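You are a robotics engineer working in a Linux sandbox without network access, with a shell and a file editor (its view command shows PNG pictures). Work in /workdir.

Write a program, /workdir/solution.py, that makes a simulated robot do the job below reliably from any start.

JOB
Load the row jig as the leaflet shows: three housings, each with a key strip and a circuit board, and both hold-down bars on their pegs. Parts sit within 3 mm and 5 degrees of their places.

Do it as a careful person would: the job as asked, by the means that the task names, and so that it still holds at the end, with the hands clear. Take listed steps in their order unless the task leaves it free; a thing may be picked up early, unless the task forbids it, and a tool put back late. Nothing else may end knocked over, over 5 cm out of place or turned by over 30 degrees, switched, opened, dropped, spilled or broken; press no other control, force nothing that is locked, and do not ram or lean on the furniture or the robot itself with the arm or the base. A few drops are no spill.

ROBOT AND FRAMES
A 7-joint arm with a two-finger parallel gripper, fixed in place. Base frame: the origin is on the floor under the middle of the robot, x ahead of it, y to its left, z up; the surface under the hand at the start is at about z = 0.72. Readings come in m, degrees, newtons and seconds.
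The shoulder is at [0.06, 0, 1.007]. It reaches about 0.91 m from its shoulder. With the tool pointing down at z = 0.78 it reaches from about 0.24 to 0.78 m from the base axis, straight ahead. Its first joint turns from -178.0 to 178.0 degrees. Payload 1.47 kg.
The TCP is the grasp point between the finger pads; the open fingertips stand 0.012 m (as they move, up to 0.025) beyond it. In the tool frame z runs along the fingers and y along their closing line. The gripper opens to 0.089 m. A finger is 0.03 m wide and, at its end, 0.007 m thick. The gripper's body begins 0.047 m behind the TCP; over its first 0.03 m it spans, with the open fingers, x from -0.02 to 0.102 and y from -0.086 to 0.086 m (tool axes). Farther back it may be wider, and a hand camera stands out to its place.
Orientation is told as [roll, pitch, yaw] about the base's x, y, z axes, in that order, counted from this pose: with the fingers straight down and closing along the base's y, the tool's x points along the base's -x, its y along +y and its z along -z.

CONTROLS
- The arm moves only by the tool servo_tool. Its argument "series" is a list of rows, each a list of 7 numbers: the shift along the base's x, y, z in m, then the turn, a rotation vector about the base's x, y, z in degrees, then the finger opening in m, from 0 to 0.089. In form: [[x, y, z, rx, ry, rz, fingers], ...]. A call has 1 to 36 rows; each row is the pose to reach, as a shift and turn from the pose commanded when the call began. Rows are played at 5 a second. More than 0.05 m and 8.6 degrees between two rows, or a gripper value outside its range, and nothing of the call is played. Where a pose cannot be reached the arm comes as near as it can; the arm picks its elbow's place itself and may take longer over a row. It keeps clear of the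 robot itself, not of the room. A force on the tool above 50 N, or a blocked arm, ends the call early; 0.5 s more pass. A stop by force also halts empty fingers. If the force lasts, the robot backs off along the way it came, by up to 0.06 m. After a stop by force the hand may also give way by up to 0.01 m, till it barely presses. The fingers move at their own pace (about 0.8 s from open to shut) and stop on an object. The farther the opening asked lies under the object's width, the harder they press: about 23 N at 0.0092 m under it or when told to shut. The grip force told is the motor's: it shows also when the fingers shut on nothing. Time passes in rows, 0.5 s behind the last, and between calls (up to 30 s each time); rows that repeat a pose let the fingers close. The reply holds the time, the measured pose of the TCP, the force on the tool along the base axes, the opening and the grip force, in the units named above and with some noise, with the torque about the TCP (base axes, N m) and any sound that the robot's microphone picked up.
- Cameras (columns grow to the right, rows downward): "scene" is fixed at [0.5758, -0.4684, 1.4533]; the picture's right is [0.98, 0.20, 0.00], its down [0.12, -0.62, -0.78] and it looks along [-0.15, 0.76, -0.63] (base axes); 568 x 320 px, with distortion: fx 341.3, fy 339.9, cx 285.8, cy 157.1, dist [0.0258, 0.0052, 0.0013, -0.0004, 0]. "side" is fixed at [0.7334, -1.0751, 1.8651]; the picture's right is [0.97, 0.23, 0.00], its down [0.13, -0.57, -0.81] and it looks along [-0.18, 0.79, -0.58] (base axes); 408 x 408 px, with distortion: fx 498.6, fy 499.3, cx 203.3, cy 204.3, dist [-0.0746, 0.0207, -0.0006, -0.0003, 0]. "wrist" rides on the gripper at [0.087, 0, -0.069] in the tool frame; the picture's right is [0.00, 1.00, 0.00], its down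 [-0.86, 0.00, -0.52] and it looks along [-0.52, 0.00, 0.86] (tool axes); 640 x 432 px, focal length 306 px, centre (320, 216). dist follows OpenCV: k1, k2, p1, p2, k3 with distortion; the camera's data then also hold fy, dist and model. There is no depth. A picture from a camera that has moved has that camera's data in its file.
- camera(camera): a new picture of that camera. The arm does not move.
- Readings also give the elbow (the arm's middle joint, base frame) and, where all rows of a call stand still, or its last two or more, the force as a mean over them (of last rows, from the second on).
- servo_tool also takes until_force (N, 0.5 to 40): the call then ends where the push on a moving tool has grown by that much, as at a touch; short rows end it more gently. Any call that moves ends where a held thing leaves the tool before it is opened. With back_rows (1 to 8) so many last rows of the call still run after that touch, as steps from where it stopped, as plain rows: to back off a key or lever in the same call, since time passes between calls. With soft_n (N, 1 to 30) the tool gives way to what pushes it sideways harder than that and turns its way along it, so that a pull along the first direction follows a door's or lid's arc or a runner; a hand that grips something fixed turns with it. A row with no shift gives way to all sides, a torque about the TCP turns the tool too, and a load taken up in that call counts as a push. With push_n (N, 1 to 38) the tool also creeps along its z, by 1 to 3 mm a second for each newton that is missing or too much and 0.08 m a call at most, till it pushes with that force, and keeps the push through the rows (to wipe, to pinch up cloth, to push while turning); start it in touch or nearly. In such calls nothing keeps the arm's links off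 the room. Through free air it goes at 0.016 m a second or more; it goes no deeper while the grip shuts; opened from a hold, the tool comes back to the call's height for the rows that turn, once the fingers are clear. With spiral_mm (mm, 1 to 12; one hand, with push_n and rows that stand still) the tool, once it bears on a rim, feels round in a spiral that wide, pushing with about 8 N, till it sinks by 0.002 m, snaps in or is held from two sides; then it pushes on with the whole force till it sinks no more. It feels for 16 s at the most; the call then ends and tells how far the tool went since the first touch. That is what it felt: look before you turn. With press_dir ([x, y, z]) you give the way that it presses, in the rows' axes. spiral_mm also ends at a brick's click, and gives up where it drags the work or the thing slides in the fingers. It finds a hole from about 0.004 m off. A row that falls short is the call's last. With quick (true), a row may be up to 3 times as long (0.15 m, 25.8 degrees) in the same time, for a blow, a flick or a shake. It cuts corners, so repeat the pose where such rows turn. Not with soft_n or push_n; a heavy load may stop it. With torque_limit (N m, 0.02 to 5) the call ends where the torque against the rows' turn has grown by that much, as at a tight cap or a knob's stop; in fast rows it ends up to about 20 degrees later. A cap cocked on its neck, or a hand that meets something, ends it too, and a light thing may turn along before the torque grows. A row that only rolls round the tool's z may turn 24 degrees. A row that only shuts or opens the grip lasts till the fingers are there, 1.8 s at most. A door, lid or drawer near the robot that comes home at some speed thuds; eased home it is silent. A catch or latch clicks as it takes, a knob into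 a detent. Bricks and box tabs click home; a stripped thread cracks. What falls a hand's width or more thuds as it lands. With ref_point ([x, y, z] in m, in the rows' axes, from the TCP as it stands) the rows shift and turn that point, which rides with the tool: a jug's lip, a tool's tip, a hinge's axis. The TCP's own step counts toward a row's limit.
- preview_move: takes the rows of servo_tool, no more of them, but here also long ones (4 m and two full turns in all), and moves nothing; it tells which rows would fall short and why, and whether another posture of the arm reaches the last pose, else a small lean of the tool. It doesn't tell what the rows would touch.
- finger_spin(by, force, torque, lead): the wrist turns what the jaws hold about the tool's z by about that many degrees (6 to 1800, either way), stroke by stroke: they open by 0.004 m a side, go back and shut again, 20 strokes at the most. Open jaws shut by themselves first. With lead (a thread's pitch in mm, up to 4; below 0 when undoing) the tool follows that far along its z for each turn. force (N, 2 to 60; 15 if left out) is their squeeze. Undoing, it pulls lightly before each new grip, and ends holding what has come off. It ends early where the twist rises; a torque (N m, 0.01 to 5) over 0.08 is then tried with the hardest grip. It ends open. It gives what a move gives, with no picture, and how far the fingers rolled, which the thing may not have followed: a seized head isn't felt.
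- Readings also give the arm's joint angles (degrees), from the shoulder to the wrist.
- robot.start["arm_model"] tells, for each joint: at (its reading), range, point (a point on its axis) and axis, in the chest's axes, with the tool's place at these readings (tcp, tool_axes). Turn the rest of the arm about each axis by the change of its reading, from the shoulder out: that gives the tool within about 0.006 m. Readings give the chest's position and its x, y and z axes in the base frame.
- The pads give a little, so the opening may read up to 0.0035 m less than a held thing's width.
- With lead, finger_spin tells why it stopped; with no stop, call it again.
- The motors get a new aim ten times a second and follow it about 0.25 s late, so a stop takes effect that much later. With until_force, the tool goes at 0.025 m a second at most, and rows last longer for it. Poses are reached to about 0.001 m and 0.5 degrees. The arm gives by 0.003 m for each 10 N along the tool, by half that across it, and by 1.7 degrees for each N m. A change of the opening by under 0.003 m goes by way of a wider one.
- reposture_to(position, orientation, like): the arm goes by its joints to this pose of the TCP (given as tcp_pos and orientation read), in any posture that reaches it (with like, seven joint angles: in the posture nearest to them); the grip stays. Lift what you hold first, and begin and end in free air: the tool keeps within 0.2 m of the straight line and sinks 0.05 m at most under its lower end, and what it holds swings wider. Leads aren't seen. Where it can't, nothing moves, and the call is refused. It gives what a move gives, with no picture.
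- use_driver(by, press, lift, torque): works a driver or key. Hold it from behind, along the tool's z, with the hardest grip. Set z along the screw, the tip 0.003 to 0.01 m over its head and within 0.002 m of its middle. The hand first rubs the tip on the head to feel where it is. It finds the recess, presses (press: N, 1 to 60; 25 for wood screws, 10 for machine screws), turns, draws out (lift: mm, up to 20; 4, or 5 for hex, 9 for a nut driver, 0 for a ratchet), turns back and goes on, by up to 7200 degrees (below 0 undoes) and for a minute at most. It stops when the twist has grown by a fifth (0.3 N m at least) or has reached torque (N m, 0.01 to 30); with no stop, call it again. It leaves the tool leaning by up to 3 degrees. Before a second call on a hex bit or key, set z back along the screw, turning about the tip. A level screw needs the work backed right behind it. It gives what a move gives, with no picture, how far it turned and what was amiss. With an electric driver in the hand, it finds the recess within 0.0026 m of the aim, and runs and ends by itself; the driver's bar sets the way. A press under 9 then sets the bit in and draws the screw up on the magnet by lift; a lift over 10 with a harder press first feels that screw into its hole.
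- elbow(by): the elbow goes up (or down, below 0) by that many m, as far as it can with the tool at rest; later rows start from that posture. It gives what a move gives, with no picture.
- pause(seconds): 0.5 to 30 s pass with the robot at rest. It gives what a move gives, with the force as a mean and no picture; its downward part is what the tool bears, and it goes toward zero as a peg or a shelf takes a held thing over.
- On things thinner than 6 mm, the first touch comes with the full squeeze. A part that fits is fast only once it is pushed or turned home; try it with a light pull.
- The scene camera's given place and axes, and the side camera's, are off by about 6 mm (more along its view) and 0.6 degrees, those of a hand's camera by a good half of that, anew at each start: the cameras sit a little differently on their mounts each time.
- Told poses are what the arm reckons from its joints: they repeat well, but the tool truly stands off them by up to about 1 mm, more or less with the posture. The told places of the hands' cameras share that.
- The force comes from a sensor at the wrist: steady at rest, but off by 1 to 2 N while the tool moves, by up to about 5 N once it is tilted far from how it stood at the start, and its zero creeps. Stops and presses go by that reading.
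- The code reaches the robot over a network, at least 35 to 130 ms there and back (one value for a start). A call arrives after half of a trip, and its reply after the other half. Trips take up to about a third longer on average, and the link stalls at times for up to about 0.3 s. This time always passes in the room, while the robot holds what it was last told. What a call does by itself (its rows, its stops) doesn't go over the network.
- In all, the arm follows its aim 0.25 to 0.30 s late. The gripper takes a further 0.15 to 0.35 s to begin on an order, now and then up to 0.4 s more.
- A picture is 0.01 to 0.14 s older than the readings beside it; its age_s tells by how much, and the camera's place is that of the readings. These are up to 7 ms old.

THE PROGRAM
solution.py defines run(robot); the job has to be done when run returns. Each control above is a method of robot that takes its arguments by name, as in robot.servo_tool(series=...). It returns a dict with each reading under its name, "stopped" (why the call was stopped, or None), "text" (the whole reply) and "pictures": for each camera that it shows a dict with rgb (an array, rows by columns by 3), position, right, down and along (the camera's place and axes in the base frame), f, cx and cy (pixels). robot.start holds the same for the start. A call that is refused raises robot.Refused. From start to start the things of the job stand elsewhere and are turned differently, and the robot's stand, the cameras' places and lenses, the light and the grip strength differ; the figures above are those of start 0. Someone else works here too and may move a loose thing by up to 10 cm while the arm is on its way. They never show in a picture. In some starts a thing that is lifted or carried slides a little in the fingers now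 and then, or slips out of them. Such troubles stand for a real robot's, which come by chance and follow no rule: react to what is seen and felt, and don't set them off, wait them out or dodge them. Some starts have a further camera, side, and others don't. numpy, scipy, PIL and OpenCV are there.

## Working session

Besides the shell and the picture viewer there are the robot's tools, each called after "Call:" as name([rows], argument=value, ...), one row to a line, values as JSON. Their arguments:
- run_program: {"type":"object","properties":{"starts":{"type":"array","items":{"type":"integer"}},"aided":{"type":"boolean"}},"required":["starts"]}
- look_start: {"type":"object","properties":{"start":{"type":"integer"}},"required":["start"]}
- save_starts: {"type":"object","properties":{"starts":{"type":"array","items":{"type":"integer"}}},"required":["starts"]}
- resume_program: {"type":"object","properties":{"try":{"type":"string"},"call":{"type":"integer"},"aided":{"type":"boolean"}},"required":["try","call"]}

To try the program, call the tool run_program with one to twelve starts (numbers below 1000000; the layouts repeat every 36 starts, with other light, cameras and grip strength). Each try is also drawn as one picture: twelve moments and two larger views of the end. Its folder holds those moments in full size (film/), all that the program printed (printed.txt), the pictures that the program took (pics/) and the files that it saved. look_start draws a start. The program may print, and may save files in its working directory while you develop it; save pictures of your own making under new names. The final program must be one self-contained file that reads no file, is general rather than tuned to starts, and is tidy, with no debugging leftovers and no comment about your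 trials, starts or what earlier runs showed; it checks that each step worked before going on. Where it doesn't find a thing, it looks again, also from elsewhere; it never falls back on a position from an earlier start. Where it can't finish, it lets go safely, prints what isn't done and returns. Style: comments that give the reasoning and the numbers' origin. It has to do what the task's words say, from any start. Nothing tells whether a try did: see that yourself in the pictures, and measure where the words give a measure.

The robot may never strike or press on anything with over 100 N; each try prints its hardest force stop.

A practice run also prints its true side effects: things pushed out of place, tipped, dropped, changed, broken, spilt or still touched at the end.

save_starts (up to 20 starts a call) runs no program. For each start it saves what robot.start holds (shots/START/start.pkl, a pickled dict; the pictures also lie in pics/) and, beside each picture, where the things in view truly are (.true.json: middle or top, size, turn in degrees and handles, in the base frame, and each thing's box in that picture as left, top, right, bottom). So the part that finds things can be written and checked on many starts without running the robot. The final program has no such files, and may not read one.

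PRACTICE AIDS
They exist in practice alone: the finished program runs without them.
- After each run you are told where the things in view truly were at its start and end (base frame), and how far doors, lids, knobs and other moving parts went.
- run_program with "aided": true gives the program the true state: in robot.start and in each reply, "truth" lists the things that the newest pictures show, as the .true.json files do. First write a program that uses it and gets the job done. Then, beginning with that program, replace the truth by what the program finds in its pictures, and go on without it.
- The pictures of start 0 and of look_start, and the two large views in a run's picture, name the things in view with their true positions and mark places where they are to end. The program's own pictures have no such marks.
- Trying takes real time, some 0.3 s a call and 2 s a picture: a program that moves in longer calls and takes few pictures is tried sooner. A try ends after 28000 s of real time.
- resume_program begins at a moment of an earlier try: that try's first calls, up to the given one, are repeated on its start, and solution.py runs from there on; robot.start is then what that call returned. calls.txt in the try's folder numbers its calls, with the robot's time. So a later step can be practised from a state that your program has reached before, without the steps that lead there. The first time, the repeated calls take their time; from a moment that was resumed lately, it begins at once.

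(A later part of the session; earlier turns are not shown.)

```bash
cd /workdir/dev; sed -n 1,290p core.py
```

```text
"""Loads the row jig: three housings, a key strip and a circuit board in each, then both hold-down bars.

There is no depth camera, so every thing is found and measured by laying a model of its edges onto pictures
from the hand camera. The models' dimensions are measured off the jig and the parts themselves; where these
stand is always taken from the pictures. A part is measured where it lies, again in the fingers together with
its place, and once more after it is let go. Only then does the next step begin; a part that was moved, slid,
fell or did not seat is looked for and taken anew.

Lengths are in m and angles in radians, except in the tables, which say so.
"""
import copy
from collections import namedtuple
from itertools import product

import cv2
import numpy as np
from scipy.spatial.transform import Rotation

MM = 0.001
DEG = np.pi / 180
BENCH = 0.72            # height of the work surface, from the robot's data


# ---------------------------------------------------------------- poses (4 x 4)

def pose(xyz=(0, 0, 0), turn=(0, 0, 0)):
    """A pose from a place and a rotation vector."""
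    T = np.eye(4)
    T[:3, :3] = Rotation.from_rotvec(turn).as_matrix()
    T[:3, 3] = xyz
    return T


def flat(x, y, z, yaw=0.0):
    return pose((x, y, z), (0, 0, yaw))


def mm(x, y, z):
    return pose((x * MM, y * MM, z * MM))


inv = np.linalg.inv


def apply(T, points):
    return np.asarray(points, float) @ T[:3, :3].T + T[:3, 3]


def turn_of(T):
    return Rotation.from_matrix(T[:3, :3]).as_rotvec()


def yaw_of(T):
    return np.arctan2(T[1, 0], T[0, 0])


def roll_of(T):
    return np.arctan2(T[2, 1], T[2, 2])


def rolled(T, angle):
    """Strips and bars roll about their long axis, which lies 5 mm over their origin."""
    return T @ mm(0, 0, 5) @ pose(turn=(angle, 0, 0)) @ mm(0, 0, -5)


def tilt_of(T):
    return np.arccos(np.clip(T[2, 2], -1, 1))


def wrap(angle):
    return (angle + np.pi) % (2 * np.pi) - np.pi


def apart(A, B):
    """Distance and angle between two poses."""
    D = inv(A) @ B
    return np.linalg.norm(D[:3, 3]), np.linalg.norm(turn_of(D))


# ---------------------------------------------------------------- the hand

# The tool with its fingers straight down, as the robot counts orientations.
DOWN = pose(turn=(0, np.pi, 0))
# The wrist camera (right, down, along) in the tool frame, as the robot tells it.
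MOUNT = np.array([[0, -0.8560, -0.5169, 0.0866],
                  [1, 0, 0, 0],
                  [0, -0.5169, 0.8560, -0.0694],
                  [0, 0, 0, 1]])


def tip_length(opening):
    """How far the fingertips stand beyond the TCP. They swing on 55 mm links,
    which gives the stated 12 mm when open and 25 mm when nearly shut."""
    return np.sqrt(0.055 ** 2 - (opening / 2 - 0.009) ** 2) - 0.030


def finger_boxes(opening):
    """What the fingers and their links hide, in the tool frame, with a margin."""
    w, tip = opening / 2 / MM, tip_length(opening) / MM
    side = [(-17, 17, w - 0.7, w + 8.5, tip - 60, tip + 1), (-17, 17, w, w + 14, tip - 60, tip - 14),
            (-20, 20, w, w + 26, tip - 70, tip - 38), (-20, 20, min(w, 20), 80, -70, tip - 50)]
    other = [(x0, x1, -y1, -y0, z0, z1) for x0, x1, y0, y1, z0, z1 in side]
    return np.array(side + other) * MM


def hidden(points, eye, boxes):
    """Which points have one of the boxes (x0, x1, y0, y1, z0, z1) between them and the eye."""
    if not len(boxes):
        return np.zeros(len(points), bool)
    ray = (eye - points)[:, None] + 1e-12
    a = (boxes[:, 0::2] - points[:, None]) / ray
    b = (boxes[:, 1::2] - points[:, None]) / ray
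    enter, leave = np.minimum(a, b).max(2), np.maximum(a, b).min(2)
    return ((enter < leave) & (leave > 0) & (enter < 1)).any(1)


# ---------------------------------------------------------------- pictures

class View:
    """A picture with its camera's pose. For the wrist camera, `fix` is the error of its mount
    and `gain` undoes its colour cast."""

    def __init__(self, picture, opening=None, fix=np.eye(4), gain=(1, 1, 1)):
        self.rgb = np.float32(np.asarray(picture['rgb']) * gain)
        self.told = np.eye(4)
        axes = np.array([picture['right'], picture['down'], picture['along']]).T
        self.told[:3, :3] = Rotation.from_matrix(axes).as_matrix()
        self.told[:3, 3] = picture['position']
        self.camera = self.told @ fix
        self.focal = np.array([picture['f'], picture.get('fy', picture['f'])])
        # The told centre counts from the picture's corner, arrays from the first pixel's middle.
        self.centre = np.array([picture['cx'], picture['cy']]) - 0.5
        self.dist = picture.get('dist')
        self.tool = self.told @ inv(MOUNT)
        self.blockers = [] if opening is None else [(self.tool, finger_boxes(opening))]
        self.layers = {}

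    def project(self, points, camera=None):
        q = apply(inv(self.camera if camera is None else camera), points)
        xy = q[..., :2] / np.maximum(q[..., 2:], 0.005)
        if self.dist is not None:
            k1, k2, p1, p2, k3 = self.dist
            x, y = xy[..., 0], xy[..., 1]
            r2 = np.minimum(x * x + y * y, 1.5)
            radial = 1 + r2 * (k1 + r2 * (k2 + r2 * k3))
            xy = np.stack([x * radial + 2 * p1 * x * y + p2 * (r2 + 2 * x * x),
                           y * radial + 2 * p2 * x * y + p1 * (r2 + 2 * y * y)], -1)
        return xy * self.focal + self.centre

    def shows(self, points, border=4):
        """Which points lie in the picture and not behind the hand or what it holds."""
        uv = self.project(points)
        size = np.array(self.rgb.shape[1::-1])
        seen = ((uv > border) & (uv < size - 1 - border)).all(1)
        for frame, boxes in self.blockers:
            back = inv(frame)
            seen[seen] = ~hidden(apply(back, points[seen]), apply(back, self.camera[:3, 3]), boxes)
        return seen

    def layer(self, name):
        """One number per pixel in which a kind of edge stands out."""
        if name not in self.layers:
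            r, g, b = np.moveaxis(cv2.GaussianBlur(self.rgb, (0, 0), 0.7), 2, 0)
            total = r + g + b + 40
            self.layers[name] = {
                'light': lambda: 12 * np.sqrt(total / 3),       # the root lifts the black housings
                'green': lambda: 1.3 * (g - (r + b) / 2),
                'red': lambda: r - (g + b) / 2,
                'blue': lambda: b - r,
                # The strips are dark, and bluish without the bench's green; the tint is faint, so it is smoothed.
                'violet': lambda: cv2.GaussianBlur(
                    3 * np.clip(b - g - 1.5 * np.abs(g - r), -5, np.float32(20) * (total < 420)), (0, 0), 1),
            }[name]()
        return self.layers[name]


def sample(image, uv):
    uv = np.asarray(uv, np.float32)
    return cv2.remap(image, uv[..., 0], uv[..., 1], cv2.INTER_LINEAR, borderMode=cv2.BORDER_REPLICATE)


# ---------------------------------------------------------------- edge models

ROUGH, FINE = 1, 2      # an edge serves to find a thing from afar, to measure it closely, or both


class Shape:
    """A thing as points on its visible edges, and boxes that it fills; given in mm.

    Each edge point knows its outward direction, the layer in which it shows, and whether that
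    layer is higher (+1) or lower (-1) inside, or either (0). `skirt` is the height of a wall
    under the edge that looks like the top: seen from outside, the wall's foot is the outline.
    """

    def __init__(self):
        self.rows = []
        self.boxes = np.zeros((0, 6))
        self.colour = None
        self.sides = [(np.eye(4), self)]

    def other_side(self, *turns):
        """A new shape for what this one shows when it lies on another side: the side on which z points up
        in a frame that is turned by one of these (yaw, roll), in degrees."""
        side = Shape()
        self.sides += [(flat(0, 0, 0, yaw * DEG) @ pose(turn=(roll * DEG, 0, 0)), side) for yaw, roll in turns]
        return side

    def upper_side(self, T):
        return max(self.sides, key=lambda side: (T @ side[0])[2, 2])

    def add(self, xy, out, z, layer='light', sign=1, skirt=0, use=ROUGH | FINE):
        for p, n in zip(xy, out):
            self.rows.append(((p[0] * MM, p[1] * MM, z * MM), (n[0], n[1], 0), layer, sign, skirt * MM, use))
        self.points, self.out, self.layer, self.sign, self.skirt, self.use = map(np.array, zip(*self.rows))

    def path(self, corners, z, step=5, **look):
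        """Straight edges through corners that are listed counter-clockwise."""
        corners = np.array(corners, float)
        for a, b in zip(corners, corners[1:]):
            length = np.linalg.norm(b - a)
            count = max(1, round(length / step))
            out = (b - a)[::-1] * (1, -1) / length
            self.add([a + (b - a) * (k + 0.5) / count for k in range(count)], [out] * count, z, **look)

    def rectangle(self, x, y, half_x, half_y, z, **look):
        self.path([(x + i * half_x, y + j * half_y) for i, j in ((-1, -1), (1, -1), (1, 1), (-1, 1), (-1, -1))],
                  z, **look)

    def circle(self, x, y, radius, z, count=10, use=FINE, **look):
        angle = (np.arange(count) + 0.5) * 2 * np.pi / count
        out = np.c_[np.cos(angle), np.sin(angle)]
        self.add((x, y) + radius * out, out, z, use=use, **look)

    def paint(self, xs, ys, z, layer, least):
        """Points on its face, where the layer is at least so high: a third of what the part's colour gives."""
        self.colour = np.array(list(product(xs, ys, [z]))) * MM, layer, least

    def solid(self, x, y, half_x, half_y, z0, z1):
        self.boxes = np.vstack([self.boxes, np.array([x - half_x, x + half_x, y - half_y, y + half_y, z0, z1]) * MM])


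def jig_shape():
    """Origin: on the bench under the middle nest; y points away from the label, to the back."""
    s = Shape()
    s.rectangle(0, -0.8, 151.8, 152.8, 10.2, step=10, layer='blue', sign=-1, skirt=10)
    s.rectangle(0, -144.1, 60, 9, 10.8, step=8, use=FINE)         # the label
    s.solid(0, -0.8, 151, 152, 0, 9.7)
    for side in (-1, 1):
        guides = [(side * 137.8, y + 1.2, 5.2, 32) for y in (-88, 0, 88)]
        guides += [(side * 94, y, 22, half) for y, half in ((-127.5, 4.2), (-44, 8.6), (44, 8.6), (127.5, 4.2))]
        for x, y, half_x, half_y in guides:
            s.rectangle(x, y, half_x, half_y, 24.8, step=10, use=FINE)
            s.solid(x, y, half_x - 0.5, half_y - 0.5, 10, 24.3)
            s.solid(x, y, half_x - 3, half_y - 3, 24, 29)           # its tapered top
        for y in (-143.7, 142.1):
            s.circle(side * 93.5, y, 7, 31.2, sign=0)
            s.solid(side * 93.5, y, 4.5, 4.5, 10, 30)
            s.solid(side * 93.5, y, 2, 2, 30, 55)                   # the peg
    return s


def housing_shape():
    """Origin: under the middle; the row of key holes lies toward +y."""
    s = Shape()
    end = [(122, -34.5), (124, -26), (131, -22), (123, -10), (121, 0), (122, 12), (130, 24), (130, 34.5)]
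    s.path(end + [(-x, y) for x, y in end[::-1]] + end[:1], 20, step=10, sign=-1, use=ROUGH)
    for side in (-1, 1):
        s.path([(-115 * side, -32.8 * side), (115 * side, -32.8 * side)], 19.7, step=10, sign=-1, use=FINE)
        for x, y in ((23.2, 28.3), (23.2, 13.8), (69, 21.8), (36.45 + side * 0.75, -12.6)):     # the board's bosses
            s.circle(side * x, y, 2.55, 14.4)
            s.solid(side * x, y, 1.5, 1.5, 9, 13.9)
        s.solid(0, side * 33.6, 125, 0.5, 0, 19)
        s.solid(side * 124, 0, 0.5, 33, 0, 17)
    for x, y, z in ((-109.7, 27.7, 27.3), (-79.8, 27.8, 29.3), (79.1, 25.9, 29.6), (118.2, 26.4, 22.6),
                    (107.4, -16.6, 28.5), (-107.9, -13.6, 30.1), (-56.7, -13.6, 30.4)):      # tall posts
        s.circle(x, y, 2.85, z)
        s.solid(x, y, 1.9, 1.9, 9, z - 0.5)
    s.path([(35, 8.4), (-35, 8.4)], 12.1, use=FINE)                 # the display's frame
    s.solid(0, -11, 34, 18.5, 0, 11.5)
    s.solid(0, 0, 120, 32, 0, 3)
    return s


def strip_shape():
    """Origin: level with the tips of the keys, which point down."""
    s = Shape()
    s.rectangle(0, 0, 65.6, 8, 8.7, layer='violet', use=ROUGH)
    for side in (-1, 1):
        for a, b in ((-63, -28), (-18, 18), (28, 63)):              # the edge between the notches
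            s.path([(side * a, -side * 8), (side * b, -side * 8)], 8.7, sign=0, skirt=2, use=FINE)
```

```bash
cd /workdir/dev; sed -n 290,560p core.py; python3 -m pyflakes ../solution.py 2>&1 | head
```

```text
            s.path([(side * a, -side * 8), (side * b, -side * 8)], 8.7, sign=0, skirt=2, use=FINE)
        s.path([(side * 65.6, -side * 6), (side * 65.6, side * 6)], 8.7, step=3, sign=0, skirt=2, use=FINE)
    for x in (-56.1, -33.45, -11.4, 11.4, 33.45, 56.1):
        s.circle(x, 0, 6.15, 8.8, count=12, sign=-1)                # the hollow behind a key
    s.paint((-45, -22, 0, 22, 45), (-2, 0, 2), 8.7, 'violet', 9)
    s.solid(0, 0, 64, 6.5, 6.5, 8.2)
    s.solid(0, 0, 60, 3, 0, 6.5)
    return s


def board_shape():
    """Origin: in the top face; the wings lie toward +y, the connectors toward +x."""
    s = Shape()
    for line in ([(70, 29.5), (-70, 29.5)], [(-40, -29.5), (44, -29.5)], [(-71, 8.6), (-53, 8.6)],
                 [(58, 8.6), (71, 8.6)]):
        s.path(line, 0, layer='green')
    # The long edges fit just as well when shifted along themselves; the short ones and the holes have to outweigh them.
    for line in ([(73.8, 11), (73.8, 27)], [(-74.1, 27), (-74.1, 11)], [(-49.2, 5), (-49.2, -21)],
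                 [(-48.2, -23.6), (-43.2, -28.6)]):
        s.path(line, 0, step=2.5, layer='green')
    for x, y in ((-68.1, 19.9), (69.6, 19.9), *product((-22.7, 23.7), (12, 26.5)),
                 *product((-35.2, 1.7, 37.7), [-14.5])):
        s.circle(x, y, 1.35, 0, count=6, layer='green', sign=-1)
    s.rectangle(-2.3, -1, 25.2, 5.95, 0.3, layer='green', sign=-1)   # the label
    s.paint(range(-40, 41, 10), (-18, 15, 24), 0, 'green', 14)
    s.solid(49.5, -3, 2.7, 14.5, 0.3, 6.2)
    s.solid(0, 0, 47, 28, -1.5, -0.3)
    s.solid(0, 0, 20, 10, -4, -1.5)
    s.solid(0, 19, 72, 9, -1.5, -0.3)
    return s


def bar_shape():
    """Origin: under the knob; x along the bar."""
    s = Shape()
    under, tipped = s.other_side((0, 180)), s.other_side((0, 90), (180, 90))
    for side in (-1, 1):
        for face, z in ((s, 10), (under, 0)):
            for a, b in ((-150, -14), (14, 150)):
                face.path([(side * a, -side * 7.9), (side * b, -side * 7.9)], z, step=8, layer='red')
            face.path([(side * 151.8, -side * 6), (side * 151.8, side * 6)], z, step=3, layer='red')
            face.circle(side * 143, 0, 3.4, z, layer='red', sign=-1)
        tipped.path([(-150 * side, 5 - 5 * side), (150 * side, 5 - 5 * side)], 7.9, step=12, layer='red')
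        tipped.path([(151.8 * side, 5 - 4 * side), (151.8 * side, 5 + 4 * side)], 7.9, step=1.5, layer='red')
        # Only the knob, or its absence, tells which way up the bar is; so these edges get many points.
        tipped.path([(8.9 * side, 17), (8.9 * side, 28)], 0, step=0.7, sign=0, use=FINE)
        under.path([(-14 * side, -7.9 * side), (14 * side, -7.9 * side)], 0, step=0.7, layer='red', use=FINE)
    s.circle(0, 0, 8.9, 29.8, count=16, sign=0)
    s.paint(range(-135, 136, 10), [0], 5, 'red', 40)                # on its axis, to serve for every side
    s.solid(0, 0, 7, 7, 11, 29)
    s.solid(0, 0, 151, 7, 0, 9.5)
    return s


# ---------------------------------------------------------------- finding and measuring

def match_edges(shape, T, view, span, use):
    """Looks across each visible edge point, `span` pixels either way, for the picture's edge.
    Gives the points, their normals in the picture, the edges found and how clear these are."""
    eye = apply(inv(T), view.camera[:3, 3])
    points = shape.points.copy()
    points[:, 2] -= shape.skirt * (((eye - points) * shape.out).sum(1) > 0)
    seen = (shape.use & use > 0) & view.shows(apply(T, points)) & ~hidden(points, eye, shape.boxes)
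    points, out, layer, sign = points[seen], shape.out[seen], shape.layer[seen], shape.sign[seen, None]
    uv = view.project(apply(T, points))
    along = view.project(apply(T, points + np.cross((0, 0, 0.1 * MM), out))) - uv
    along /= np.linalg.norm(along, axis=1, keepdims=True) + 1e-12
    normal = along[:, ::-1] * (1, -1)
    normal *= np.sign(((view.project(apply(T, points + 0.1 * MM * out)) - uv) * normal).sum(1, keepdims=True))
    steps = np.arange(-np.ceil(span) - 1.5, np.ceil(span) + 1.6, 0.5)
    profile = np.zeros((len(points), len(steps)))
    for name in set(layer):
        mine = layer == name
        line = uv[mine, None] + normal[mine, None] * steps[:, None]
        profile[mine] = np.mean([sample(view.layer(name), line + k * along[mine, None]) for k in (-1.2, 0, 1.2)], 0)
    fall = (profile[:, :-4] - profile[:, 4:]) / 2
    fall = np.where(sign == 0, np.abs(fall), fall * sign)
    left, mid, right, steps = fall[:, :-2], fall[:, 1:-1], fall[:, 2:], steps[3:-3]
    # Of several edges a strong and near one wins; the root keeps a far, glaring one from winning.
    merit = np.sqrt(np.maximum(mid, 0)) * ((mid >= left) & (mid > right)) * np.exp(-0.7 * (steps / span) ** 2)
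    rows, best = np.arange(len(points)), merit.argmax(1)
    a, b, c = left[rows, best], mid[rows, best], right[rows, best]
    offset = steps[best] + 0.25 * np.clip((a - c) / np.minimum(a - 2 * b + c, -1e-6), -1, 1)
    # Grain gives slopes of about 1 a pixel; from 4 on an edge counts fully.
    clear = np.clip((b - 1.0) / 3.0, 0, 1) * (merit[rows, best] > 0)
    return points, normal, uv + normal * offset[:, None], clear, sign[:, 0]


# score: the share of the visible edge points that lie on an edge; seen: how many of all are visible
Fit = namedtuple('Fit', 'pose score seen')

# How far a pose may be from its guess (one sigma): shifts along and turns about the thing's own axes.
LYING = np.array([10 * MM, 10 * MM, 0.5 * MM, 0.2 * DEG, 0.2 * DEG, 5 * DEG])
LOOSE = np.array([10 * MM, 10 * MM, 5 * MM, 5 * DEG, 5 * DEG, 5 * DEG])
# The stated error of the hand camera's mount, which is largest along its view.
MOUNT_SLACK = np.array([3 * MM, 3 * MM, 8 * MM, 0.4 * DEG, 0.4 * DEG, 0.4 * DEG])


def fit(shape, guess, views, slack=LYING, spans=((6, ROUGH), (3, ROUGH), (3, FINE), (2, FINE), (1.5, FINE)),
        mount=False):
    """Moves the shape from the guess until its edges lie on those in the pictures, searching in ever
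    narrower spans. With `mount` the views' common mounting error is fitted too, and set in them."""
    slack = np.r_[slack, MOUNT_SLACK] if mount else slack
    slack = np.r_[slack, 0.4]       # blur lets bright things look larger, by a fraction of a pixel
    x = np.zeros(len(slack))        # in sigmas

    def state(x):
        d = x * slack
        return guess @ pose(d[:3], d[3:6]), [v.told @ pose(d[6:9], d[9:12]) if mount else v.camera for v in views]

    def misses(x):
        T, cameras = state(x)
        return np.concatenate([
            ((view.project(apply(T, points), camera) - found) * normal).sum(1) + x[-1] * slack[-1] * sign
            for view, camera, (points, normal, found, _, sign) in zip(views, cameras, matches)])

    for span, use in spans:
        matches = [match_edges(shape, state(x)[0], view, span, use) for view in views]
        clear = np.concatenate([m[3] for m in matches])
        if len(clear) < 10:
            return Fit(guess, 0.0, 0.0)
        miss = misses(x)
        slope = np.array([misses(x + 1e-3 * e) - miss for e in np.eye(len(x))]).T / 1e-3
        step = np.zeros(len(x))
        for scale in span * np.array([1, 0.6, 0.4, 0.3, 0.3]):
            # Neighbouring points err alike, so each counts as if it were good to only a pixel.
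            weight = clear / (1 + ((miss + slope @ step) / scale) ** 2) ** 2
            step = np.linalg.solve(slope.T * weight @ slope + np.eye(len(x)), -slope.T * weight @ miss - x)
        x = x + step
        T, cameras = state(x)
        for view, camera in zip(views, cameras):
            view.camera = camera
    score = np.mean(np.minimum(2 * clear, 1) * (np.abs(misses(x)) < 1))
    return Fit(T, float(score), len(clear) / np.count_nonzero(shape.use & use))


def search(shape, views, frame, half_size, yaws, cell, count):
    """Rough places of a shape that lies level in the plane of `frame`, within `half_size` of its origin.
    The pictures are laid flat at the height of the shape's outline, and the outline is tried at every
    cell and yaw against their edge directions. Gives (score, pose) for the best places."""
    rough = shape.use & ROUGH > 0
    points, out, layers = shape.points[rough], shape.out[rough] * shape.sign[rough, None], shape.layer[rough]
    margin = int(np.linalg.norm(points[:, :2], axis=1).max() / cell) + 2
    nx, ny = (np.array(half_size) / cell).astype(int)
    x, y = np.meshgrid(np.arange(-nx - margin, nx + margin + 1), np.arange(-ny - margin, ny + margin + 1))
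    grid = apply(frame, np.stack([x * cell, y * cell, np.full(x.shape, np.median(points[:, 2]))], -1))
    fields, total = {name: np.zeros((2,) + x.shape, np.float32) for name in set(layers)}, 1e-4
    for view in views:
        coarse = grid[::4, ::4]
        seen = view.shows(coarse.reshape(-1, 3)).reshape(coarse.shape[:2]).astype(np.uint8)
        seen = cv2.erode(np.kron(seen, np.ones((4, 4), np.uint8))[:x.shape[0], :x.shape[1]], np.ones((5, 5)))
        ray = view.camera[:3, 3] - grid
        weight = seen * (ray[..., 2] / np.linalg.norm(ray, axis=2)) ** 4    # steep views distort least
        total = total + weight
        for name, field in fields.items():
            image = cv2.GaussianBlur(sample(view.layer(name), view.project(grid)), (0, 0), 0.8)
            rise = np.array(np.gradient(image)[::-1])
            field -= weight * rise / (np.hypot(*rise) + 4)                  # direction counts, not contrast
    fields = {name: [cv2.GaussianBlur((f / total).astype(np.float32), (0, 0), 0.8) for f in field]
              for name, field in fields.items()}
    best = np.full((2 * ny + 1, 2 * nx + 1), -1e9, np.float32)
    best_yaw = np.zeros(best.shape)
    for yaw in yaws:
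        turn = flat(0, 0, 0, yaw)
        score = np.zeros_like(best)
        cells = np.rint(apply(turn, points) / cell).astype(int) + margin
        for (i, j, _), n, name in zip(cells, apply(turn, out), layers):
            for axis in (0, 1):
                score = cv2.scaleAdd(fields[name][axis][j:j + 2 * ny + 1, i:i + 2 * nx + 1], n[axis], score)
        best_yaw[score > best] = yaw
        best = np.maximum(best, score)
    found = []
    for _ in range(count):
        j, i = np.unravel_index(best.argmax(), best.shape)
        T = flat((i - nx) * cell, (j - ny) * cell, 0, best_yaw[j, i])
        found.append((best[j, i] / len(points), frame @ T))
        # Another of the same kind can't have its middle inside this one.
        taken = apply(T, cv2.boxPoints(cv2.minAreaRect(np.float32(points[:, :2]))) @ np.eye(2, 3))
        cv2.fillConvexPoly(best, np.int32(taken[:, :2] / cell + (nx, ny)), -1e9)
    return found


def has_colour(shape, T, views):
    """Other things have straight edges too; this asks whether the face between them is the part's."""
    if shape.colour is None:
        return True
    points, layer, least = shape.colour
    points = apply(T, points)
    values = np.concatenate([sample(v.layer(layer), v.project(points)[None])[0][v.shows(points)] for v in views])
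    return len(values) > 0 and np.mean(values > least) > 0.4        # glare may whiten the rest


def masked(views, things):
    """The views with these (shape, pose) things standing in the way."""
    views = [copy.copy(view) for view in views]
    for view in views:
        view.blockers = view.blockers + [(T, shape.boxes) for shape, T in things]
    return views


# The spans, in pixels, for a thing that is known to about 2 mm or to about 8 mm: a pixel is 0.5 to 1 mm of it.
NEAR = ((4, FINE), (3, FINE), (2, FINE), (1.5, FINE))
FAR = ((10, ROUGH), (6, ROUGH), (6, FINE), (4, FINE), (3, FINE), (2, FINE), (1.5, FINE))


def refit(shape, guess, views, slack, good, tries):
    """A fit near the guess; while that scores less than `good`, wider ones from scattered guesses."""
    frame, shape = shape.upper_side(guess)
    guess = guess @ frame
    scatter = np.random.default_rng(0).normal(size=(tries, 6)) * slack * np.linspace(0, 0.7, tries)[:, None]
    best = fit(shape, guess, views, slack, NEAR)
    for k, d in enumerate(scatter):
        if best.score >= good:
            break
        start = (best.pose if k % 2 else guess) @ pose(d[:3], d[3:])
        best = max(best, fit(shape, start, views, slack, FAR), key=lambda f: f.score)
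    return best._replace(pose=best.pose @ inv(frame))


# ---------------------------------------------------------------- room to move

def faces(boxes, step):
    """Points on the two z faces of boxes."""
    points = []
    for x0, x1, y0, y1, z0, z1 in boxes:
        x, y = (np.linspace(a, b, int((b - a) / step) + 2) for a, b in ((x0, x1), (y0, y1)))
        points.append(np.stack(np.meshgrid(x, y, (z0, z1)), -1).reshape(-1, 3))
    return np.vstack(points)


# A finger's end and its back, which thickens upward, counted from the pad's tip. The points lie so close
# that a housing's wall can't pass between those of a leaning finger.
FINGER = np.array([(x, y, -up) for x in np.linspace(-15, 15, 11) for y, up in (
    (0, 0), (3.5, 0), (7, 0), (8, 5), (9, 9), (10, 14), (13, 16), (14, 20), (15, 23), (16, 27), (17, 31), (18, 34),
    (19, 38), (25, 38))]) * MM


def finger_points(opening):
    """Points on both fingers, in the tool frame."""
    finger = FINGER + (0, opening / 2, tip_length(opening))
    return np.vstack([finger, finger * (1, -1, 1)])


# The lower face of the gripper's body and camera, from the robot's data.
BODY = np.array([(x, y, -47) for x in np.linspace(-20, 102, 13) for y in np.linspace(-86, 86, 18)]) * MM


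class Relief:
    """How high the known things stand over the bench, on a 1 mm grid round the jig."""

    HALF = np.array([800, 400])

    def __init__(self, jig, things, margin=1):
        self.back = inv(jig)
        self.height = np.zeros(2 * self.HALF + 1, np.float32)
        for shape, T in things:
            points = apply(self.back @ T, faces(shape.boxes, 1.5 * MM))
            np.maximum.at(self.height, self.cells(points), np.float32(points[:, 2]))
        self.height = cv2.dilate(self.height, np.ones((2 * margin + 1,) * 2))

    def cells(self, points):
        return tuple(np.clip(np.rint(points[:, :2] / MM).astype(int) + self.HALF, 0, 2 * self.HALF).T)

    def depth(self, T, points):
        """By how much a body at T, given by points on it, has to rise to be clear."""
        points = apply(self.back @ T, points)
        return (self.height[self.cells(points)] - points[:, 2]).max()
python3.13: No module named pyflakes
```

Call:
run_program(starts=[541,544,547,550,553,556,559,562,565,568,571,574], aided=false)

```text
start 541: the program ran to its end; ended at 791 s after 449 calls; force stops 0; side effects: none; picture: runs/075_start541/film.png
truly, at the start (base frame, m): control panel housing middle [0.098, 0.542, 0.735], turned -45.0 degrees; rubber key strip middle [0.671, 0.28, 0.735], turned -43.0 degrees; display circuit board middle [0.527, 0.124, 0.738], turned -44.0 degrees; control panel housing middle [0.18, 0.593, 0.735], turned -46.0 degrees; rubber key strip middle [0.695, 0.303, 0.735], turned -44.0 degrees; display circuit board middle [0.58, 0.181, 0.738], turned -42.0 degrees; control panel housing middle [0.268, 0.708, 0.735], turned -54.0 degrees; rubber key strip middle [0.72, 0.326, 0.735], turned -43.0 degrees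; display circuit board middle [0.633, 0.238, 0.738], turned -44.0 degrees; hold-down bar middle [0.687, 0.133, 0.735], turned -45.0 degrees; hold-down bar middle [0.765, 0.054, 0.735], turned -71.0 degrees
truly, at the end (base frame, m): control panel housing middle [0.488, 0.458, 0.745], turned -45.0 degrees; rubber key strip middle [0.378, 0.35, 0.737], turned -45.0 degrees; display circuit board middle [0.364, 0.337, 0.747], turned -45.0 degrees; control panel housing middle [0.363, 0.335, 0.745], turned -45.0 degrees; rubber key strip middle [0.441, 0.411, 0.737], turned -45.0 degrees; display circuit board middle [0.488, 0.459, 0.747], turned -45.0 degrees; control panel housing middle [0.426, 0.396, 0.745], turned -45.0 degrees; rubber key strip middle [0.503, 0.473, 0.737], turned -45.0 degrees; display circuit board middle [0.427, 0.399, 0.747], turned -45.0 degrees; hold-down bar middle [0.358, 0.462, 0.765], turned -45.0 degrees; hold-down bar middle [0.49, 0.329, 0.765], turned -45.0 degrees; leaflet middle [0.636, 0.607, 0.853], turned -45.0 degrees; foam parts rest middle [0.614, 0.216, 0.727], turned -43.0 degrees
truly, parts that move: mailer left inner wall turns from 90 (shut) to 0 (open) degrees: 0 at the start, 0 to 0 on the way, 0 at the end; mailer left wall top turns from 90 (shut) to 0 (open) degrees: 0 at the start, 0 to 0 on the way, 0 at the end
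front housing: it is not where it was
The jig is loaded.

start 544: the program ran to its end; ended at 864 s after 518 calls; force stops 0; side effects: none; picture: runs/075_start544/film.png
truly, at the start (base frame, m): control panel housing middle [0.305, 0.25, 0.735], turned -95.0 degrees; rubber key strip middle [0.518, -0.317, 0.735], turned -89.0 degrees; display circuit board middle [0.305, -0.321, 0.738], turned -90.0 degrees; control panel housing middle [0.417, 0.24, 0.735], turned -91.0 degrees; rubber key strip middle [0.551, -0.319, 0.735], turned -90.0 degrees; display circuit board middle [0.383, -0.32, 0.738], turned -88.0 degrees; control panel housing middle [0.55, 0.259, 0.735], turned 108.0 degrees; rubber key strip middle [0.585, -0.321, 0.735], turned -89.0 degrees; display circuit board middle [0.461, -0.319, 0.738], turned -90.0 degrees; hold-down bar middle [0.442, -0.434, 0.735], turned -90.0 degrees; hold-down bar middle [0.468, -0.498, 0.735], turned 87.0 degrees; foam parts rest middle [0.433, -0.32, 0.727], turned -89.0 degrees
truly, at the end (base frame, m): control panel housing middle [0.431, -0.07, 0.745], turned -90.0 degrees; rubber key strip middle [0.363, -0.07, 0.737], turned -90.0 degrees; display circuit board middle [0.52, -0.069, 0.747], turned -90.0 degrees; control panel housing middle [0.343, -0.07, 0.745], turned -90.0 degrees; rubber key strip middle [0.453, -0.071, 0.737], turned -90.0 degrees; display circuit board middle [0.345, -0.071, 0.747], turned -89.0 degrees; control panel housing middle [0.519, -0.07, 0.745], turned -90.0 degrees; rubber key strip middle [0.541, -0.07, 0.737], turned -91.0 degrees; display circuit board middle [0.434, -0.071, 0.747], turned -90.0 degrees; hold-down bar middle [0.43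, 0.024, 0.765], turned -90.0 degrees; hold-down bar middle [0.431, -0.163, 0.765], turned 90.0 degrees; leaflet middle [0.721, -0.132, 0.853], turned -90.0 degrees; foam parts rest middle [0.433, -0.32, 0.727], turned -89.0 degrees
truly, parts that move: mailer left inner wall turns from 90 (shut) to 0 (open) degrees: 0 at the start, 0 to 0 on the way, 0 at the end
The jig is loaded.

start 547: the program ran to its end; ended at 677 s after 390 calls; force stops 0; side effects: none; picture: runs/075_start547/film.png
truly, at the start (base frame, m): control panel housing middle [0.065, 0.426, 0.735], turned -40.0 degrees; rubber key strip middle [0.64, 0.173, 0.735], turned -44.0 degrees; display circuit board middle [0.49, 0.022, 0.738], turned -46.0 degrees; control panel housing middle [0.155, 0.516, 0.735], turned -44.0 degrees; rubber key strip middle [0.665, 0.196, 0.735], turned -46.0 degrees; display circuit board middle [0.546, 0.078, 0.738], turned -44.0 degrees; control panel housing middle [0.269, 0.577, 0.735], turned 121.0 degrees; rubber key strip middle [0.69, 0.218, 0.735], turned -45.0 degrees; display circuit board middle [0.601, 0.133, 0.738], turned -46.0 degrees; hold-down bar middle [0.666, 0.029, 0.735], turned -44.0 degrees; hold-down bar middle [0.741, -0.016, 0.735], turned 125.0 degrees; foam parts rest middle [0.581, 0.112, 0.727], turned -45.0 degrees; leaflet middle [0.6, 0.501, 0.853], turned -45.0 degrees
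truly, at the end (base frame, m): control panel housing middle [0.327, 0.229, 0.745], turned -45.0 degrees; rubber key strip middle [0.342, 0.244, 0.737], turned -45.0 degrees; display circuit board middle [0.327, 0.23, 0.747], turned -45.0 degrees; control panel housing middle [0.451, 0.353, 0.745], turned -45.0 degrees; rubber key strip middle [0.404, 0.305, 0.737], turned -45.0 degrees; display circuit board middle [0.39, 0.292, 0.747], turned -46.0 degrees; control panel housing middle [0.39, 0.291, 0.745], turned -45.0 degrees; rubber key strip middle [0.466, 0.368, 0.737], turned -45.0 degrees; display circuit board middle [0.452, 0.354, 0.747], turned -46.0 degrees; hold-down bar middle [0.322, 0.356, 0.765], turned -45.0 degrees; hold-down bar middle [0.455, 0.223, 0.765], turned 135.0 degrees; leaflet middle [0.6, 0.501, 0.853], turned -45.0 degrees; foam parts rest middle [0.581, 0.112, 0.727], turned -45.0 degrees
truly, parts that move: mailer left inner wall turns from 90 (shut) to 0 (open) degrees: 0 at the start, 0 to 0 on the way, 0 at the end
The jig is loaded.

start 550: the program ran to its end; ended at 862 s after 499 calls; force stops 0; side effects: none; picture: runs/075_start550/film.png
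truly, at the start (base frame, m): control panel housing middle [0.044, 0.516, 0.735], turned -47.0 degrees; rubber key strip middle [0.595, 0.28, 0.735], turned -42.0 degrees; display circuit board middle [0.452, 0.123, 0.738], turned -44.0 degrees; control panel housing middle [0.13, 0.613, 0.735], turned -44.0 degrees; rubber key strip middle [0.62, 0.303, 0.735], turned -43.0 degrees; display circuit board middle [0.505, 0.181, 0.738], turned -42.0 degrees; control panel housing middle [0.321, 0.756, 0.735], turned 56.0 degrees; rubber key strip middle [0.644, 0.326, 0.735], turned -42.0 degrees; display circuit board middle [0.558, 0.238, 0.738], turned -43.0 degrees; hold-down bar middle [0.617, 0.133, 0.735], turned -45.0 degrees; hold-down bar middle [0.69, 0.049, 0.735], turned -58.0 degrees; foam parts rest middle [0.539, 0.216, 0.727], turned -43.0 degrees
truly, at the end (base frame, m): control panel housing middle [0.292, 0.334, 0.745], turned -45.0 degrees; rubber key strip middle [0.307, 0.349, 0.737], turned -45.0 degrees; display circuit board middle [0.419, 0.461, 0.747], turned -45.0 degrees; control panel housing middle [0.355, 0.396, 0.745], turned -45.0 degrees; rubber key strip middle [0.369, 0.411, 0.737], turned -45.0 degrees; display circuit board middle [0.294, 0.335, 0.747], turned -45.0 degrees; control panel housing middle [0.417, 0.459, 0.745], turned -45.0 degrees; rubber key strip middle [0.432, 0.474, 0.737], turned -45.0 degrees; display circuit board middle [0.356, 0.398, 0.747], turned -45.0 degrees; hold-down bar middle [0.287, 0.461, 0.765], turned -45.0 degrees; hold-down bar middle [0.419, 0.33, 0.765], turned -45.0 degrees; leaflet middle [0.572, 0.601, 0.853], turned -45.0 degrees; foam parts rest middle [0.539, 0.216, 0.727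], turned -43.0 degrees
truly, parts that move: mailer left inner wall turns from 90 (shut) to 0 (open) degrees: 0 at the start, 0 to 0 on the way, 0 at the end; mailer left outer wall turns from 90 (shut) to 0 (open) degrees: 0 at the start, 0 to 0 on the way, 0 at the end
back housing: it is not where it was
back housing: the way is blocked
The jig is loaded.

start 553: the program ran to its end; ended at 668 s after 403 calls; force stops 0; side effects: none; picture: runs/075_start553/film.png
truly, at the start (base frame, m): control panel housing middle [0.048, 0.445, 0.735], turned -41.0 degrees; rubber key strip middle [0.596, 0.203, 0.735], turned -47.0 degrees; display circuit board middle [0.439, 0.059, 0.738], turned -49.0 degrees; control panel housing middle [0.12, 0.553, 0.735], turned -43.0 degrees; rubber key strip middle [0.622, 0.224, 0.735], turned -48.0 degrees; display circuit board middle [0.497, 0.112, 0.738], turned -46.0 degrees; control panel housing middle [0.221, 0.641, 0.735], turned -47.0 degrees; rubber key strip middle [0.648, 0.246, 0.735], turned -47.0 degrees; display circuit board middle [0.555, 0.165, 0.738], turned -48.0 degrees; hold-down bar middle [0.683, -0.047, 0.735], turned -30.0 degrees; hold-down bar middle [0.641, 0.058, 0.735], turned -54.0 degrees; foam parts rest middle [0.534, 0.145, 0.727], turned -48.0 degrees
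truly, at the end (base frame, m): control panel housing middle [0.293, 0.263, 0.745], turned -45.0 degrees; rubber key strip middle [0.307, 0.278, 0.737], turned -45.0 degrees; display circuit board middle [0.294, 0.265, 0.747], turned -45.0 degrees; control panel housing middle [0.355, 0.326, 0.745], turned -45.0 degrees; rubber key strip middle [0.37, 0.341, 0.737], turned -45.0 degrees; display circuit board middle [0.355, 0.326, 0.747], turned -44.0 degrees; control panel housing middle [0.417, 0.388, 0.745], turned -45.0 degrees; rubber key strip middle [0.432, 0.403, 0.737], turned -45.0 degrees; display circuit board middle [0.418, 0.39, 0.747], turned -45.0 degrees; hold-down bar middle [0.42, 0.258, 0.765], turned -45.0 degrees; hold-down bar middle [0.287, 0.391, 0.765], turned -45.0 degrees; leaflet middle [0.585, 0.515, 0.853], turned -45.0 degrees; foam parts rest middle [0.534, 0.145, 0.727], turned -48.0 degrees
truly, parts that move: mailer left inner wall turns from 90 (shut) to 0 (open) degrees: 0 at the start, 0 to 0 on the way, 0 at the end; mailer left outer wall turns from 90 (shut) to 0 (open) degrees: 0 at the start, 0 to 0 on the way, 0 at the end; mailer left wall top turns from 90 (shut) to 0 (open) degrees: 0 at the start, 0 to 0 on the way, 0 at the end
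The jig is loaded.

start 556: the program ran to its end; ended at 653 s after 348 calls; force stops 0; side effects: none; picture: runs/075_start556/film.png
truly, at the start (base frame, m): control panel housing middle [0.01, 0.509, 0.735], turned -35.0 degrees; rubber key strip middle [0.569, 0.244, 0.735], turned -44.0 degrees; display circuit board middle [0.42, 0.093, 0.738], turned -46.0 degrees; control panel housing middle [0.115, 0.585, 0.735], turned -46.0 degrees; rubber key strip middle [0.594, 0.266, 0.735], turned -46.0 degrees; display circuit board middle [0.475, 0.148, 0.738], turned -44.0 degrees; control panel housing middle [0.168, 0.682, 0.735], turned -42.0 degrees; rubber key strip middle [0.619, 0.288, 0.735], turned -45.0 degrees; display circuit board middle [0.53, 0.203, 0.738], turned -46.0 degrees; hold-down bar middle [0.58, 0.095, 0.735], turned -46.0 degrees; hold-down bar middle [0.648, -0.006, 0.735], turned 162.0 degrees; foam parts rest middle [0.511, 0.182, 0.727], turned -45.0 degrees; key carton middle [0.707, -0.135, 0.728], turned 43.0 degrees
truly, at the end (base frame, m): control panel housing middle [0.319, 0.361, 0.745], turned -45.0 degrees; rubber key strip middle [0.272, 0.313, 0.737], turned -45.0 degrees; display circuit board middle [0.257, 0.3, 0.747], turned -45.0 degrees; control panel housing middle [0.257, 0.299, 0.745], turned -45.0 degrees; rubber key strip middle [0.334, 0.376, 0.737], turned -45.0 degrees; display circuit board middle [0.383, 0.424, 0.747], turned -44.0 degrees; control panel housing middle [0.382, 0.423, 0.745], turned -45.0 degrees; rubber key strip middle [0.397, 0.439, 0.737], turned -45.0 degrees; display circuit board middle [0.32, 0.363, 0.747], turned -45.0 degrees; hold-down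 bar middle [0.253, 0.427, 0.765], turned -45.0 degrees; hold-down bar middle [0.384, 0.294, 0.765], turned 135.0 degrees; leaflet middle [0.501, 0.598, 0.853], turned -45.0 degrees; foam parts rest middle [0.511, 0.182, 0.727], turned -45.0 degrees
truly, parts that move: mailer left inner wall turns from 90 (shut) to 0 (open) degrees: 0 at the start, 0 to 0 on the way, 0 at the end; mailer left wall top turns from 90 (shut) to 0 (open) degrees: 0 at the start, 0 to 0 on the way, 0 at the end
front housing: it is not where it was
The jig is loaded.

start 559: the program ran to its end; ended at 642 s after 371 calls; force stops 0; side effects: none; picture: runs/075_start559/film.png
truly, at the start (base frame, m): control panel housing middle [0.0, 0.513, 0.735], turned -43.0 degrees; rubber key strip middle [0.562, 0.247, 0.735], turned -46.0 degrees; display circuit board middle [0.408, 0.101, 0.738], turned -48.0 degrees; control panel housing middle [0.11, 0.586, 0.735], turned -48.0 degrees; rubber key strip middle [0.588, 0.269, 0.735], turned -47.0 degrees; display circuit board middle [0.465, 0.154, 0.738], turned -46.0 degrees; control panel housing middle [0.172, 0.691, 0.735], turned -45.0 degrees; rubber key strip middle [0.614, 0.29, 0.735], turned -46.0 degrees; display circuit board middle [0.522, 0.208, 0.738], turned -47.0 degrees; hold-down bar middle [0.578, 0.092, 0.735], turned -46.0 degrees; hold-down bar middle [0.657, 0.003, 0.735], turned 157.0 degrees; foam parts rest middle [0.502, 0.188, 0.727], turned -47.0 degrees
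truly, at the end (base frame, m): control panel housing middle [0.318, 0.36, 0.745], turned -45.0 degrees; rubber key strip middle [0.273, 0.314, 0.737], turned -45.0 degrees; display circuit board middle [0.259, 0.3, 0.747], turned -45.0 degrees; control panel housing middle [0.258, 0.299, 0.745], turned -45.0 degrees; rubber key strip middle [0.333, 0.375, 0.737], turned -44.0 degrees; display circuit board middle [0.319, 0.362, 0.747], turned -46.0 degrees; control panel housing middle [0.382, 0.423, 0.745], turned -45.0 degrees; rubber key strip middle [0.397, 0.438, 0.737], turned -45.0 degrees; display circuit board middle [0.383, 0.425, 0.747], turned -45.0 degrees; hold-down bar middle [0.252, 0.426, 0.765], turned -45.0 degrees; hold-down bar middle [0.385, 0.294, 0.765], turned 135.0 degrees; leaflet middle [0.528, 0.562, 0.853], turned -45.0 degrees; foam parts rest middle [0.502, 0.188, 0.727], turned -47.0 degrees
truly, parts that move: mailer left inner wall turns from 90 (shut) to 0 (open) degrees: 0 at the start, 0 to 0 on the way, 0 at the end; mailer left outer wall turns from 90 (shut) to 0 (open) degrees: 0 at the start, 0 to 0 on the way, 0 at the end; mailer left wall top turns from 90 (shut) to 0 (open) degrees: 0 at the start, 0 to 0 on the way, 0 at the end
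The jig is loaded.

start 562: the program ran to its end; ended at 892 s after 514 calls; force stops 0; side effects: none; picture: runs/075_start562/film.png
truly, at the start (base frame, m): control panel housing middle [0.316, 0.298, 0.735], turned 86.0 degrees; rubber key strip middle [0.529, -0.278, 0.735], turned -92.0 degrees; display circuit board middle [0.317, -0.27, 0.738], turned -93.0 degrees; control panel housing middle [0.44, 0.297, 0.735], turned -91.0 degrees; rubber key strip middle [0.562, -0.281, 0.735], turned -93.0 degrees; display circuit board middle [0.395, -0.273, 0.738], turned -91.0 degrees; control panel housing middle [0.554, 0.295, 0.735], turned 98.0 degrees; rubber key strip middle [0.596, -0.284, 0.735], turned -92.0 degrees; display circuit board middle [0.473, -0.276, 0.738], turned -93.0 degrees; hold-down bar middle [0.413, -0.399, 0.735], turned -91.0 degrees; hold-down bar middle [0.415, -0.528, 0.735], turned -79.0 degrees; foam parts rest middle [0.444, -0.276, 0.727], turned -92.0 degrees; leaflet middle [0.731, -0.012, 0.853], turned -90.0 degrees
truly, at the end (base frame, m): control panel housing middle [0.344, -0.02, 0.745], turned -90.0 degrees; rubber key strip middle [0.365, -0.02, 0.737], turned -90.0 degrees; display circuit board middle [0.345, -0.019, 0.747], turned -89.0 degrees; control panel housing middle [0.431, -0.02, 0.745], turned -90.0 degrees; rubber key strip middle [0.453, -0.02, 0.737], turned -90.0 degrees; display circuit board middle [0.433, -0.019, 0.747], turned -89.0 degrees; control panel housing middle [0.519, -0.019, 0.745], turned -90.0 degrees; rubber key strip middle [0.54, -0.019, 0.737], turned -90.0 degrees; display circuit board middle [0.522, -0.019, 0.747], turned -90.0 degrees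; hold-down bar middle [0.429, 0.074, 0.765], turned -90.0 degrees; hold-down bar middle [0.429, -0.113, 0.765], turned -90.0 degrees; leaflet middle [0.731, -0.012, 0.853], turned -90.0 degrees; foam parts rest middle [0.444, -0.276, 0.727], turned -92.0 degrees
truly, parts that move: mailer left inner wall turns from 90 (shut) to 0 (open) degrees: 0 at the start, 0 to 0 on the way, 0 at the end; mailer left wall top turns from 90 (shut) to 0 (open) degrees: 0 at the start, 0 to 0 on the way, 0 at the end
back housing: it slipped out of the fingers
front circuit board: it does not go into its place
The jig is loaded.

start 565: the program ran to its end; ended at 701 s after 413 calls; force stops 0; side effects: none; picture: runs/075_start565/film.png
truly, at the start (base frame, m): control panel housing middle [0.08, 0.436, 0.735], turned -40.0 degrees; rubber key strip middle [0.63, 0.172, 0.735], turned -46.0 degrees; display circuit board middle [0.477, 0.024, 0.738], turned -47.0 degrees; control panel housing middle [0.142, 0.517, 0.735], turned -45.0 degrees; rubber key strip middle [0.655, 0.194, 0.735], turned -47.0 degrees; display circuit board middle [0.534, 0.078, 0.738], turned -45.0 degrees; control panel housing middle [0.273, 0.598, 0.735], turned -44.0 degrees; rubber key strip middle [0.681, 0.215, 0.735], turned -46.0 degrees; display circuit board middle [0.59, 0.132, 0.738], turned -47.0 degrees; hold-down bar middle [0.683, 0.042, 0.735], turned -45.0 degrees; hold-down bar middle [0.736, -0.026, 0.735], turned 155.0 degrees; foam parts rest middle [0.57, 0.112, 0.727], turned -46.0 degrees; key carton middle [0.778, -0.205, 0.728], turned 43.0 degrees
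truly, at the end (base frame, m): control panel housing middle [0.328, 0.228, 0.745], turned -45.0 degrees; rubber key strip middle [0.343, 0.243, 0.737], turned -45.0 degrees; display circuit board middle [0.329, 0.23, 0.747], turned -45.0 degrees; control panel housing middle [0.452, 0.353, 0.745], turned -45.0 degrees; rubber key strip middle [0.405, 0.304, 0.737], turned -45.0 degrees; display circuit board middle [0.452, 0.354, 0.747], turned -45.0 degrees; control panel housing middle [0.389, 0.289, 0.745], turned -45.0 degrees; rubber key strip middle [0.467, 0.367, 0.737], turned -45.0 degrees; display circuit board middle [0.39, 0.29, 0.747], turned -45.0 degrees; hold-down bar middle [0.323, 0.356, 0.765], turned -45.0 degrees; hold-down bar middle [0.455, 0.224, 0.765], turned 135.0 degrees; leaflet middle [0.601, 0.492, 0.853], turned -45.0 degrees; foam parts rest middle [0.57, 0.112, 0.727], turned -46.0 degrees
truly, parts that move: mailer left inner wall turns from 90 (shut) to 0 (open) degrees: 0 at the start, 0 to 0 on the way, 0 at the end
middle housing: it is not where it was
The jig is loaded.

start 568: the program ran to its end; ended at 707 s after 394 calls; force stops 0; side effects: none; picture: runs/075_start568/film.png
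truly, at the start (base frame, m): control panel housing middle [0.088, 0.494, 0.735], turned -40.0 degrees; rubber key strip middle [0.661, 0.22, 0.735], turned -48.0 degrees; display circuit board middle [0.502, 0.079, 0.738], turned -50.0 degrees; control panel housing middle [0.143, 0.59, 0.735], turned -47.0 degrees; rubber key strip middle [0.688, 0.24, 0.735], turned -49.0 degrees; display circuit board middle [0.561, 0.13, 0.738], turned -48.0 degrees; control panel housing middle [0.252, 0.649, 0.735], turned -44.0 degrees; rubber key strip middle [0.714, 0.261, 0.735], turned -48.0 degrees; display circuit board middle [0.619, 0.182, 0.738], turned -49.0 degrees; hold-down bar middle [0.754, 0.022, 0.735], turned 142.0 degrees; hold-down bar middle [0.688, 0.058, 0.735], turned -39.0 degrees
truly, at the end (base frame, m): control panel housing middle [0.328, 0.299, 0.745], turned -45.0 degrees; rubber key strip middle [0.343, 0.314, 0.737], turned -45.0 degrees; display circuit board middle [0.329, 0.3, 0.747], turned -45.0 degrees; control panel housing middle [0.452, 0.423, 0.745], turned -45.0 degrees; rubber key strip middle [0.404, 0.376, 0.737], turned -45.0 degrees; display circuit board middle [0.391, 0.362, 0.747], turned -44.0 degrees; control panel housing middle [0.389, 0.361, 0.745], turned -45.0 degrees; rubber key strip middle [0.467, 0.439, 0.737], turned -45.0 degrees; display circuit board middle [0.454, 0.426, 0.747], turned -45.0 degrees; hold-down bar middle [0.455, 0.294, 0.765], turned 135.0 degrees; hold-down bar middle [0.323, 0.426, 0.765], turned -45.0 degrees; leaflet middle [0.538, 0.591, 0.853], turned -43.0 degrees; foam parts rest middle [0.598, 0.162, 0.727], turned -49.0 degrees
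truly, parts that move: mailer left inner wall turns from 90 (shut) to 0 (open) degrees: 0 at the start, 0 to 0 on the way, 0 at the end; mailer left wall top turns from 90 (shut) to 0 (open) degrees: 0 at the start, 0 to 0 on the way, 0 at the end
The jig is loaded.

start 571: the program ran to its end; ended at 703 s after 410 calls; force stops 0; side effects: none; picture: runs/075_start571/film.png
truly, at the start (base frame, m): control panel housing middle [0.071, 0.506, 0.735], turned -57.0 degrees; rubber key strip middle [0.635, 0.24, 0.735], turned -44.0 degrees; display circuit board middle [0.487, 0.088, 0.738], turned -46.0 degrees; control panel housing middle [0.168, 0.585, 0.735], turned -45.0 degrees; rubber key strip middle [0.66, 0.263, 0.735], turned -45.0 degrees; display circuit board middle [0.542, 0.144, 0.738], turned -43.0 degrees; control panel housing middle [0.23, 0.678, 0.735], turned -48.0 degrees; rubber key strip middle [0.685, 0.285, 0.735], turned -44.0 degrees; display circuit board middle [0.597, 0.199, 0.738], turned -45.0 degrees; hold-down bar middle [0.647, 0.07, 0.735], turned -51.0 degrees; hold-down bar middle [0.751, 0.028, 0.735], turned -42.0 degrees; leaflet middle [0.552, 0.597, 0.853], turned -42.0 degrees
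truly, at the end (base frame, m): control panel housing middle [0.328, 0.299, 0.745], turned -45.0 degrees; rubber key strip middle [0.343, 0.313, 0.737], turned -45.0 degrees; display circuit board middle [0.453, 0.424, 0.747], turned -45.0 degrees; control panel housing middle [0.39, 0.361, 0.745], turned -45.0 degrees; rubber key strip middle [0.405, 0.376, 0.737], turned -45.0 degrees; display circuit board middle [0.328, 0.3, 0.747], turned -45.0 degrees; control panel housing middle [0.453, 0.423, 0.745], turned -45.0 degrees; rubber key strip middle [0.468, 0.438, 0.737], turned -45.0 degrees; display circuit board middle [0.391, 0.363, 0.747], turned -44.0 degrees; hold-down bar middle [0.323, 0.427, 0.765], turned -45.0 degrees; hold-down bar middle [0.455, 0.295, 0.765], turned -45.0 degrees; leaflet middle [0.552, 0.597, 0.853], turned -42.0 degrees; foam parts rest middle [0.577, 0.178, 0.727], turned -45.0 degrees
truly, parts that move: mailer left inner wall turns from 90 (shut) to 0 (open) degrees: 0 at the start, 0 to 0 on the way, 0 at the end; mailer left wall top turns from 90 (shut) to 0 (open) degrees: 0 at the start, 0 to 0 on the way, 0 at the end
The jig is loaded.

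start 574: the program ran to its end; ended at 657 s after 395 calls; force stops 0; side effects: none; picture: runs/075_start574/film.png
truly, at the start (base frame, m): control panel housing middle [0.014, 0.572, 0.735], turned -36.0 degrees; rubber key strip middle [0.569, 0.315, 0.735], turned -44.0 degrees; display circuit board middle [0.42, 0.164, 0.738], turned -46.0 degrees; control panel housing middle [0.101, 0.655, 0.735], turned -49.0 degrees; rubber key strip middle [0.594, 0.337, 0.735], turned -46.0 degrees; display circuit board middle [0.475, 0.219, 0.738], turned -44.0 degrees; control panel housing middle [0.177, 0.75, 0.735], turned -39.0 degrees; rubber key strip middle [0.62, 0.359, 0.735], turned -45.0 degrees; display circuit board middle [0.53, 0.274, 0.738], turned -46.0 degrees; hold-down bar middle [0.59, 0.141, 0.735], turned -45.0 degrees; hold-down bar middle [0.705, 0.068, 0.735], turned -53.0 degrees
truly, at the end (base frame, m): control panel housing middle [0.257, 0.369, 0.745], turned -45.0 degrees; rubber key strip middle [0.272, 0.384, 0.737], turned -45.0 degrees; display circuit board middle [0.257, 0.37, 0.747], turned -45.0 degrees; control panel housing middle [0.319, 0.432, 0.745], turned -45.0 degrees; rubber key strip middle [0.334, 0.447, 0.737], turned -45.0 degrees; display circuit board middle [0.383, 0.495, 0.747], turned -46.0 degrees; control panel housing middle [0.382, 0.494, 0.745], turned -45.0 degrees; rubber key strip middle [0.397, 0.509, 0.737], turned -45.0 degrees; display circuit board middle [0.32, 0.433, 0.747], turned -46.0 degrees; hold-down bar middle [0.252, 0.497, 0.765], turned -45.0 degrees; hold-down bar middle [0.384, 0.364, 0.765], turned -45.0 degrees; leaflet middle [0.532, 0.627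, 0.853], turned -45.0 degrees; foam parts rest middle [0.511, 0.253, 0.727], turned -45.0 degrees
truly, parts that move: mailer left inner wall turns from 90 (shut) to 0 (open) degrees: 0 at the start, 0 to 0 on the way, 0 at the end; mailer left wall top turns from 90 (shut) to 0 (open) degrees: 0 at the start, 0 to 0 on the way, 0 at the end
The jig is loaded.
```

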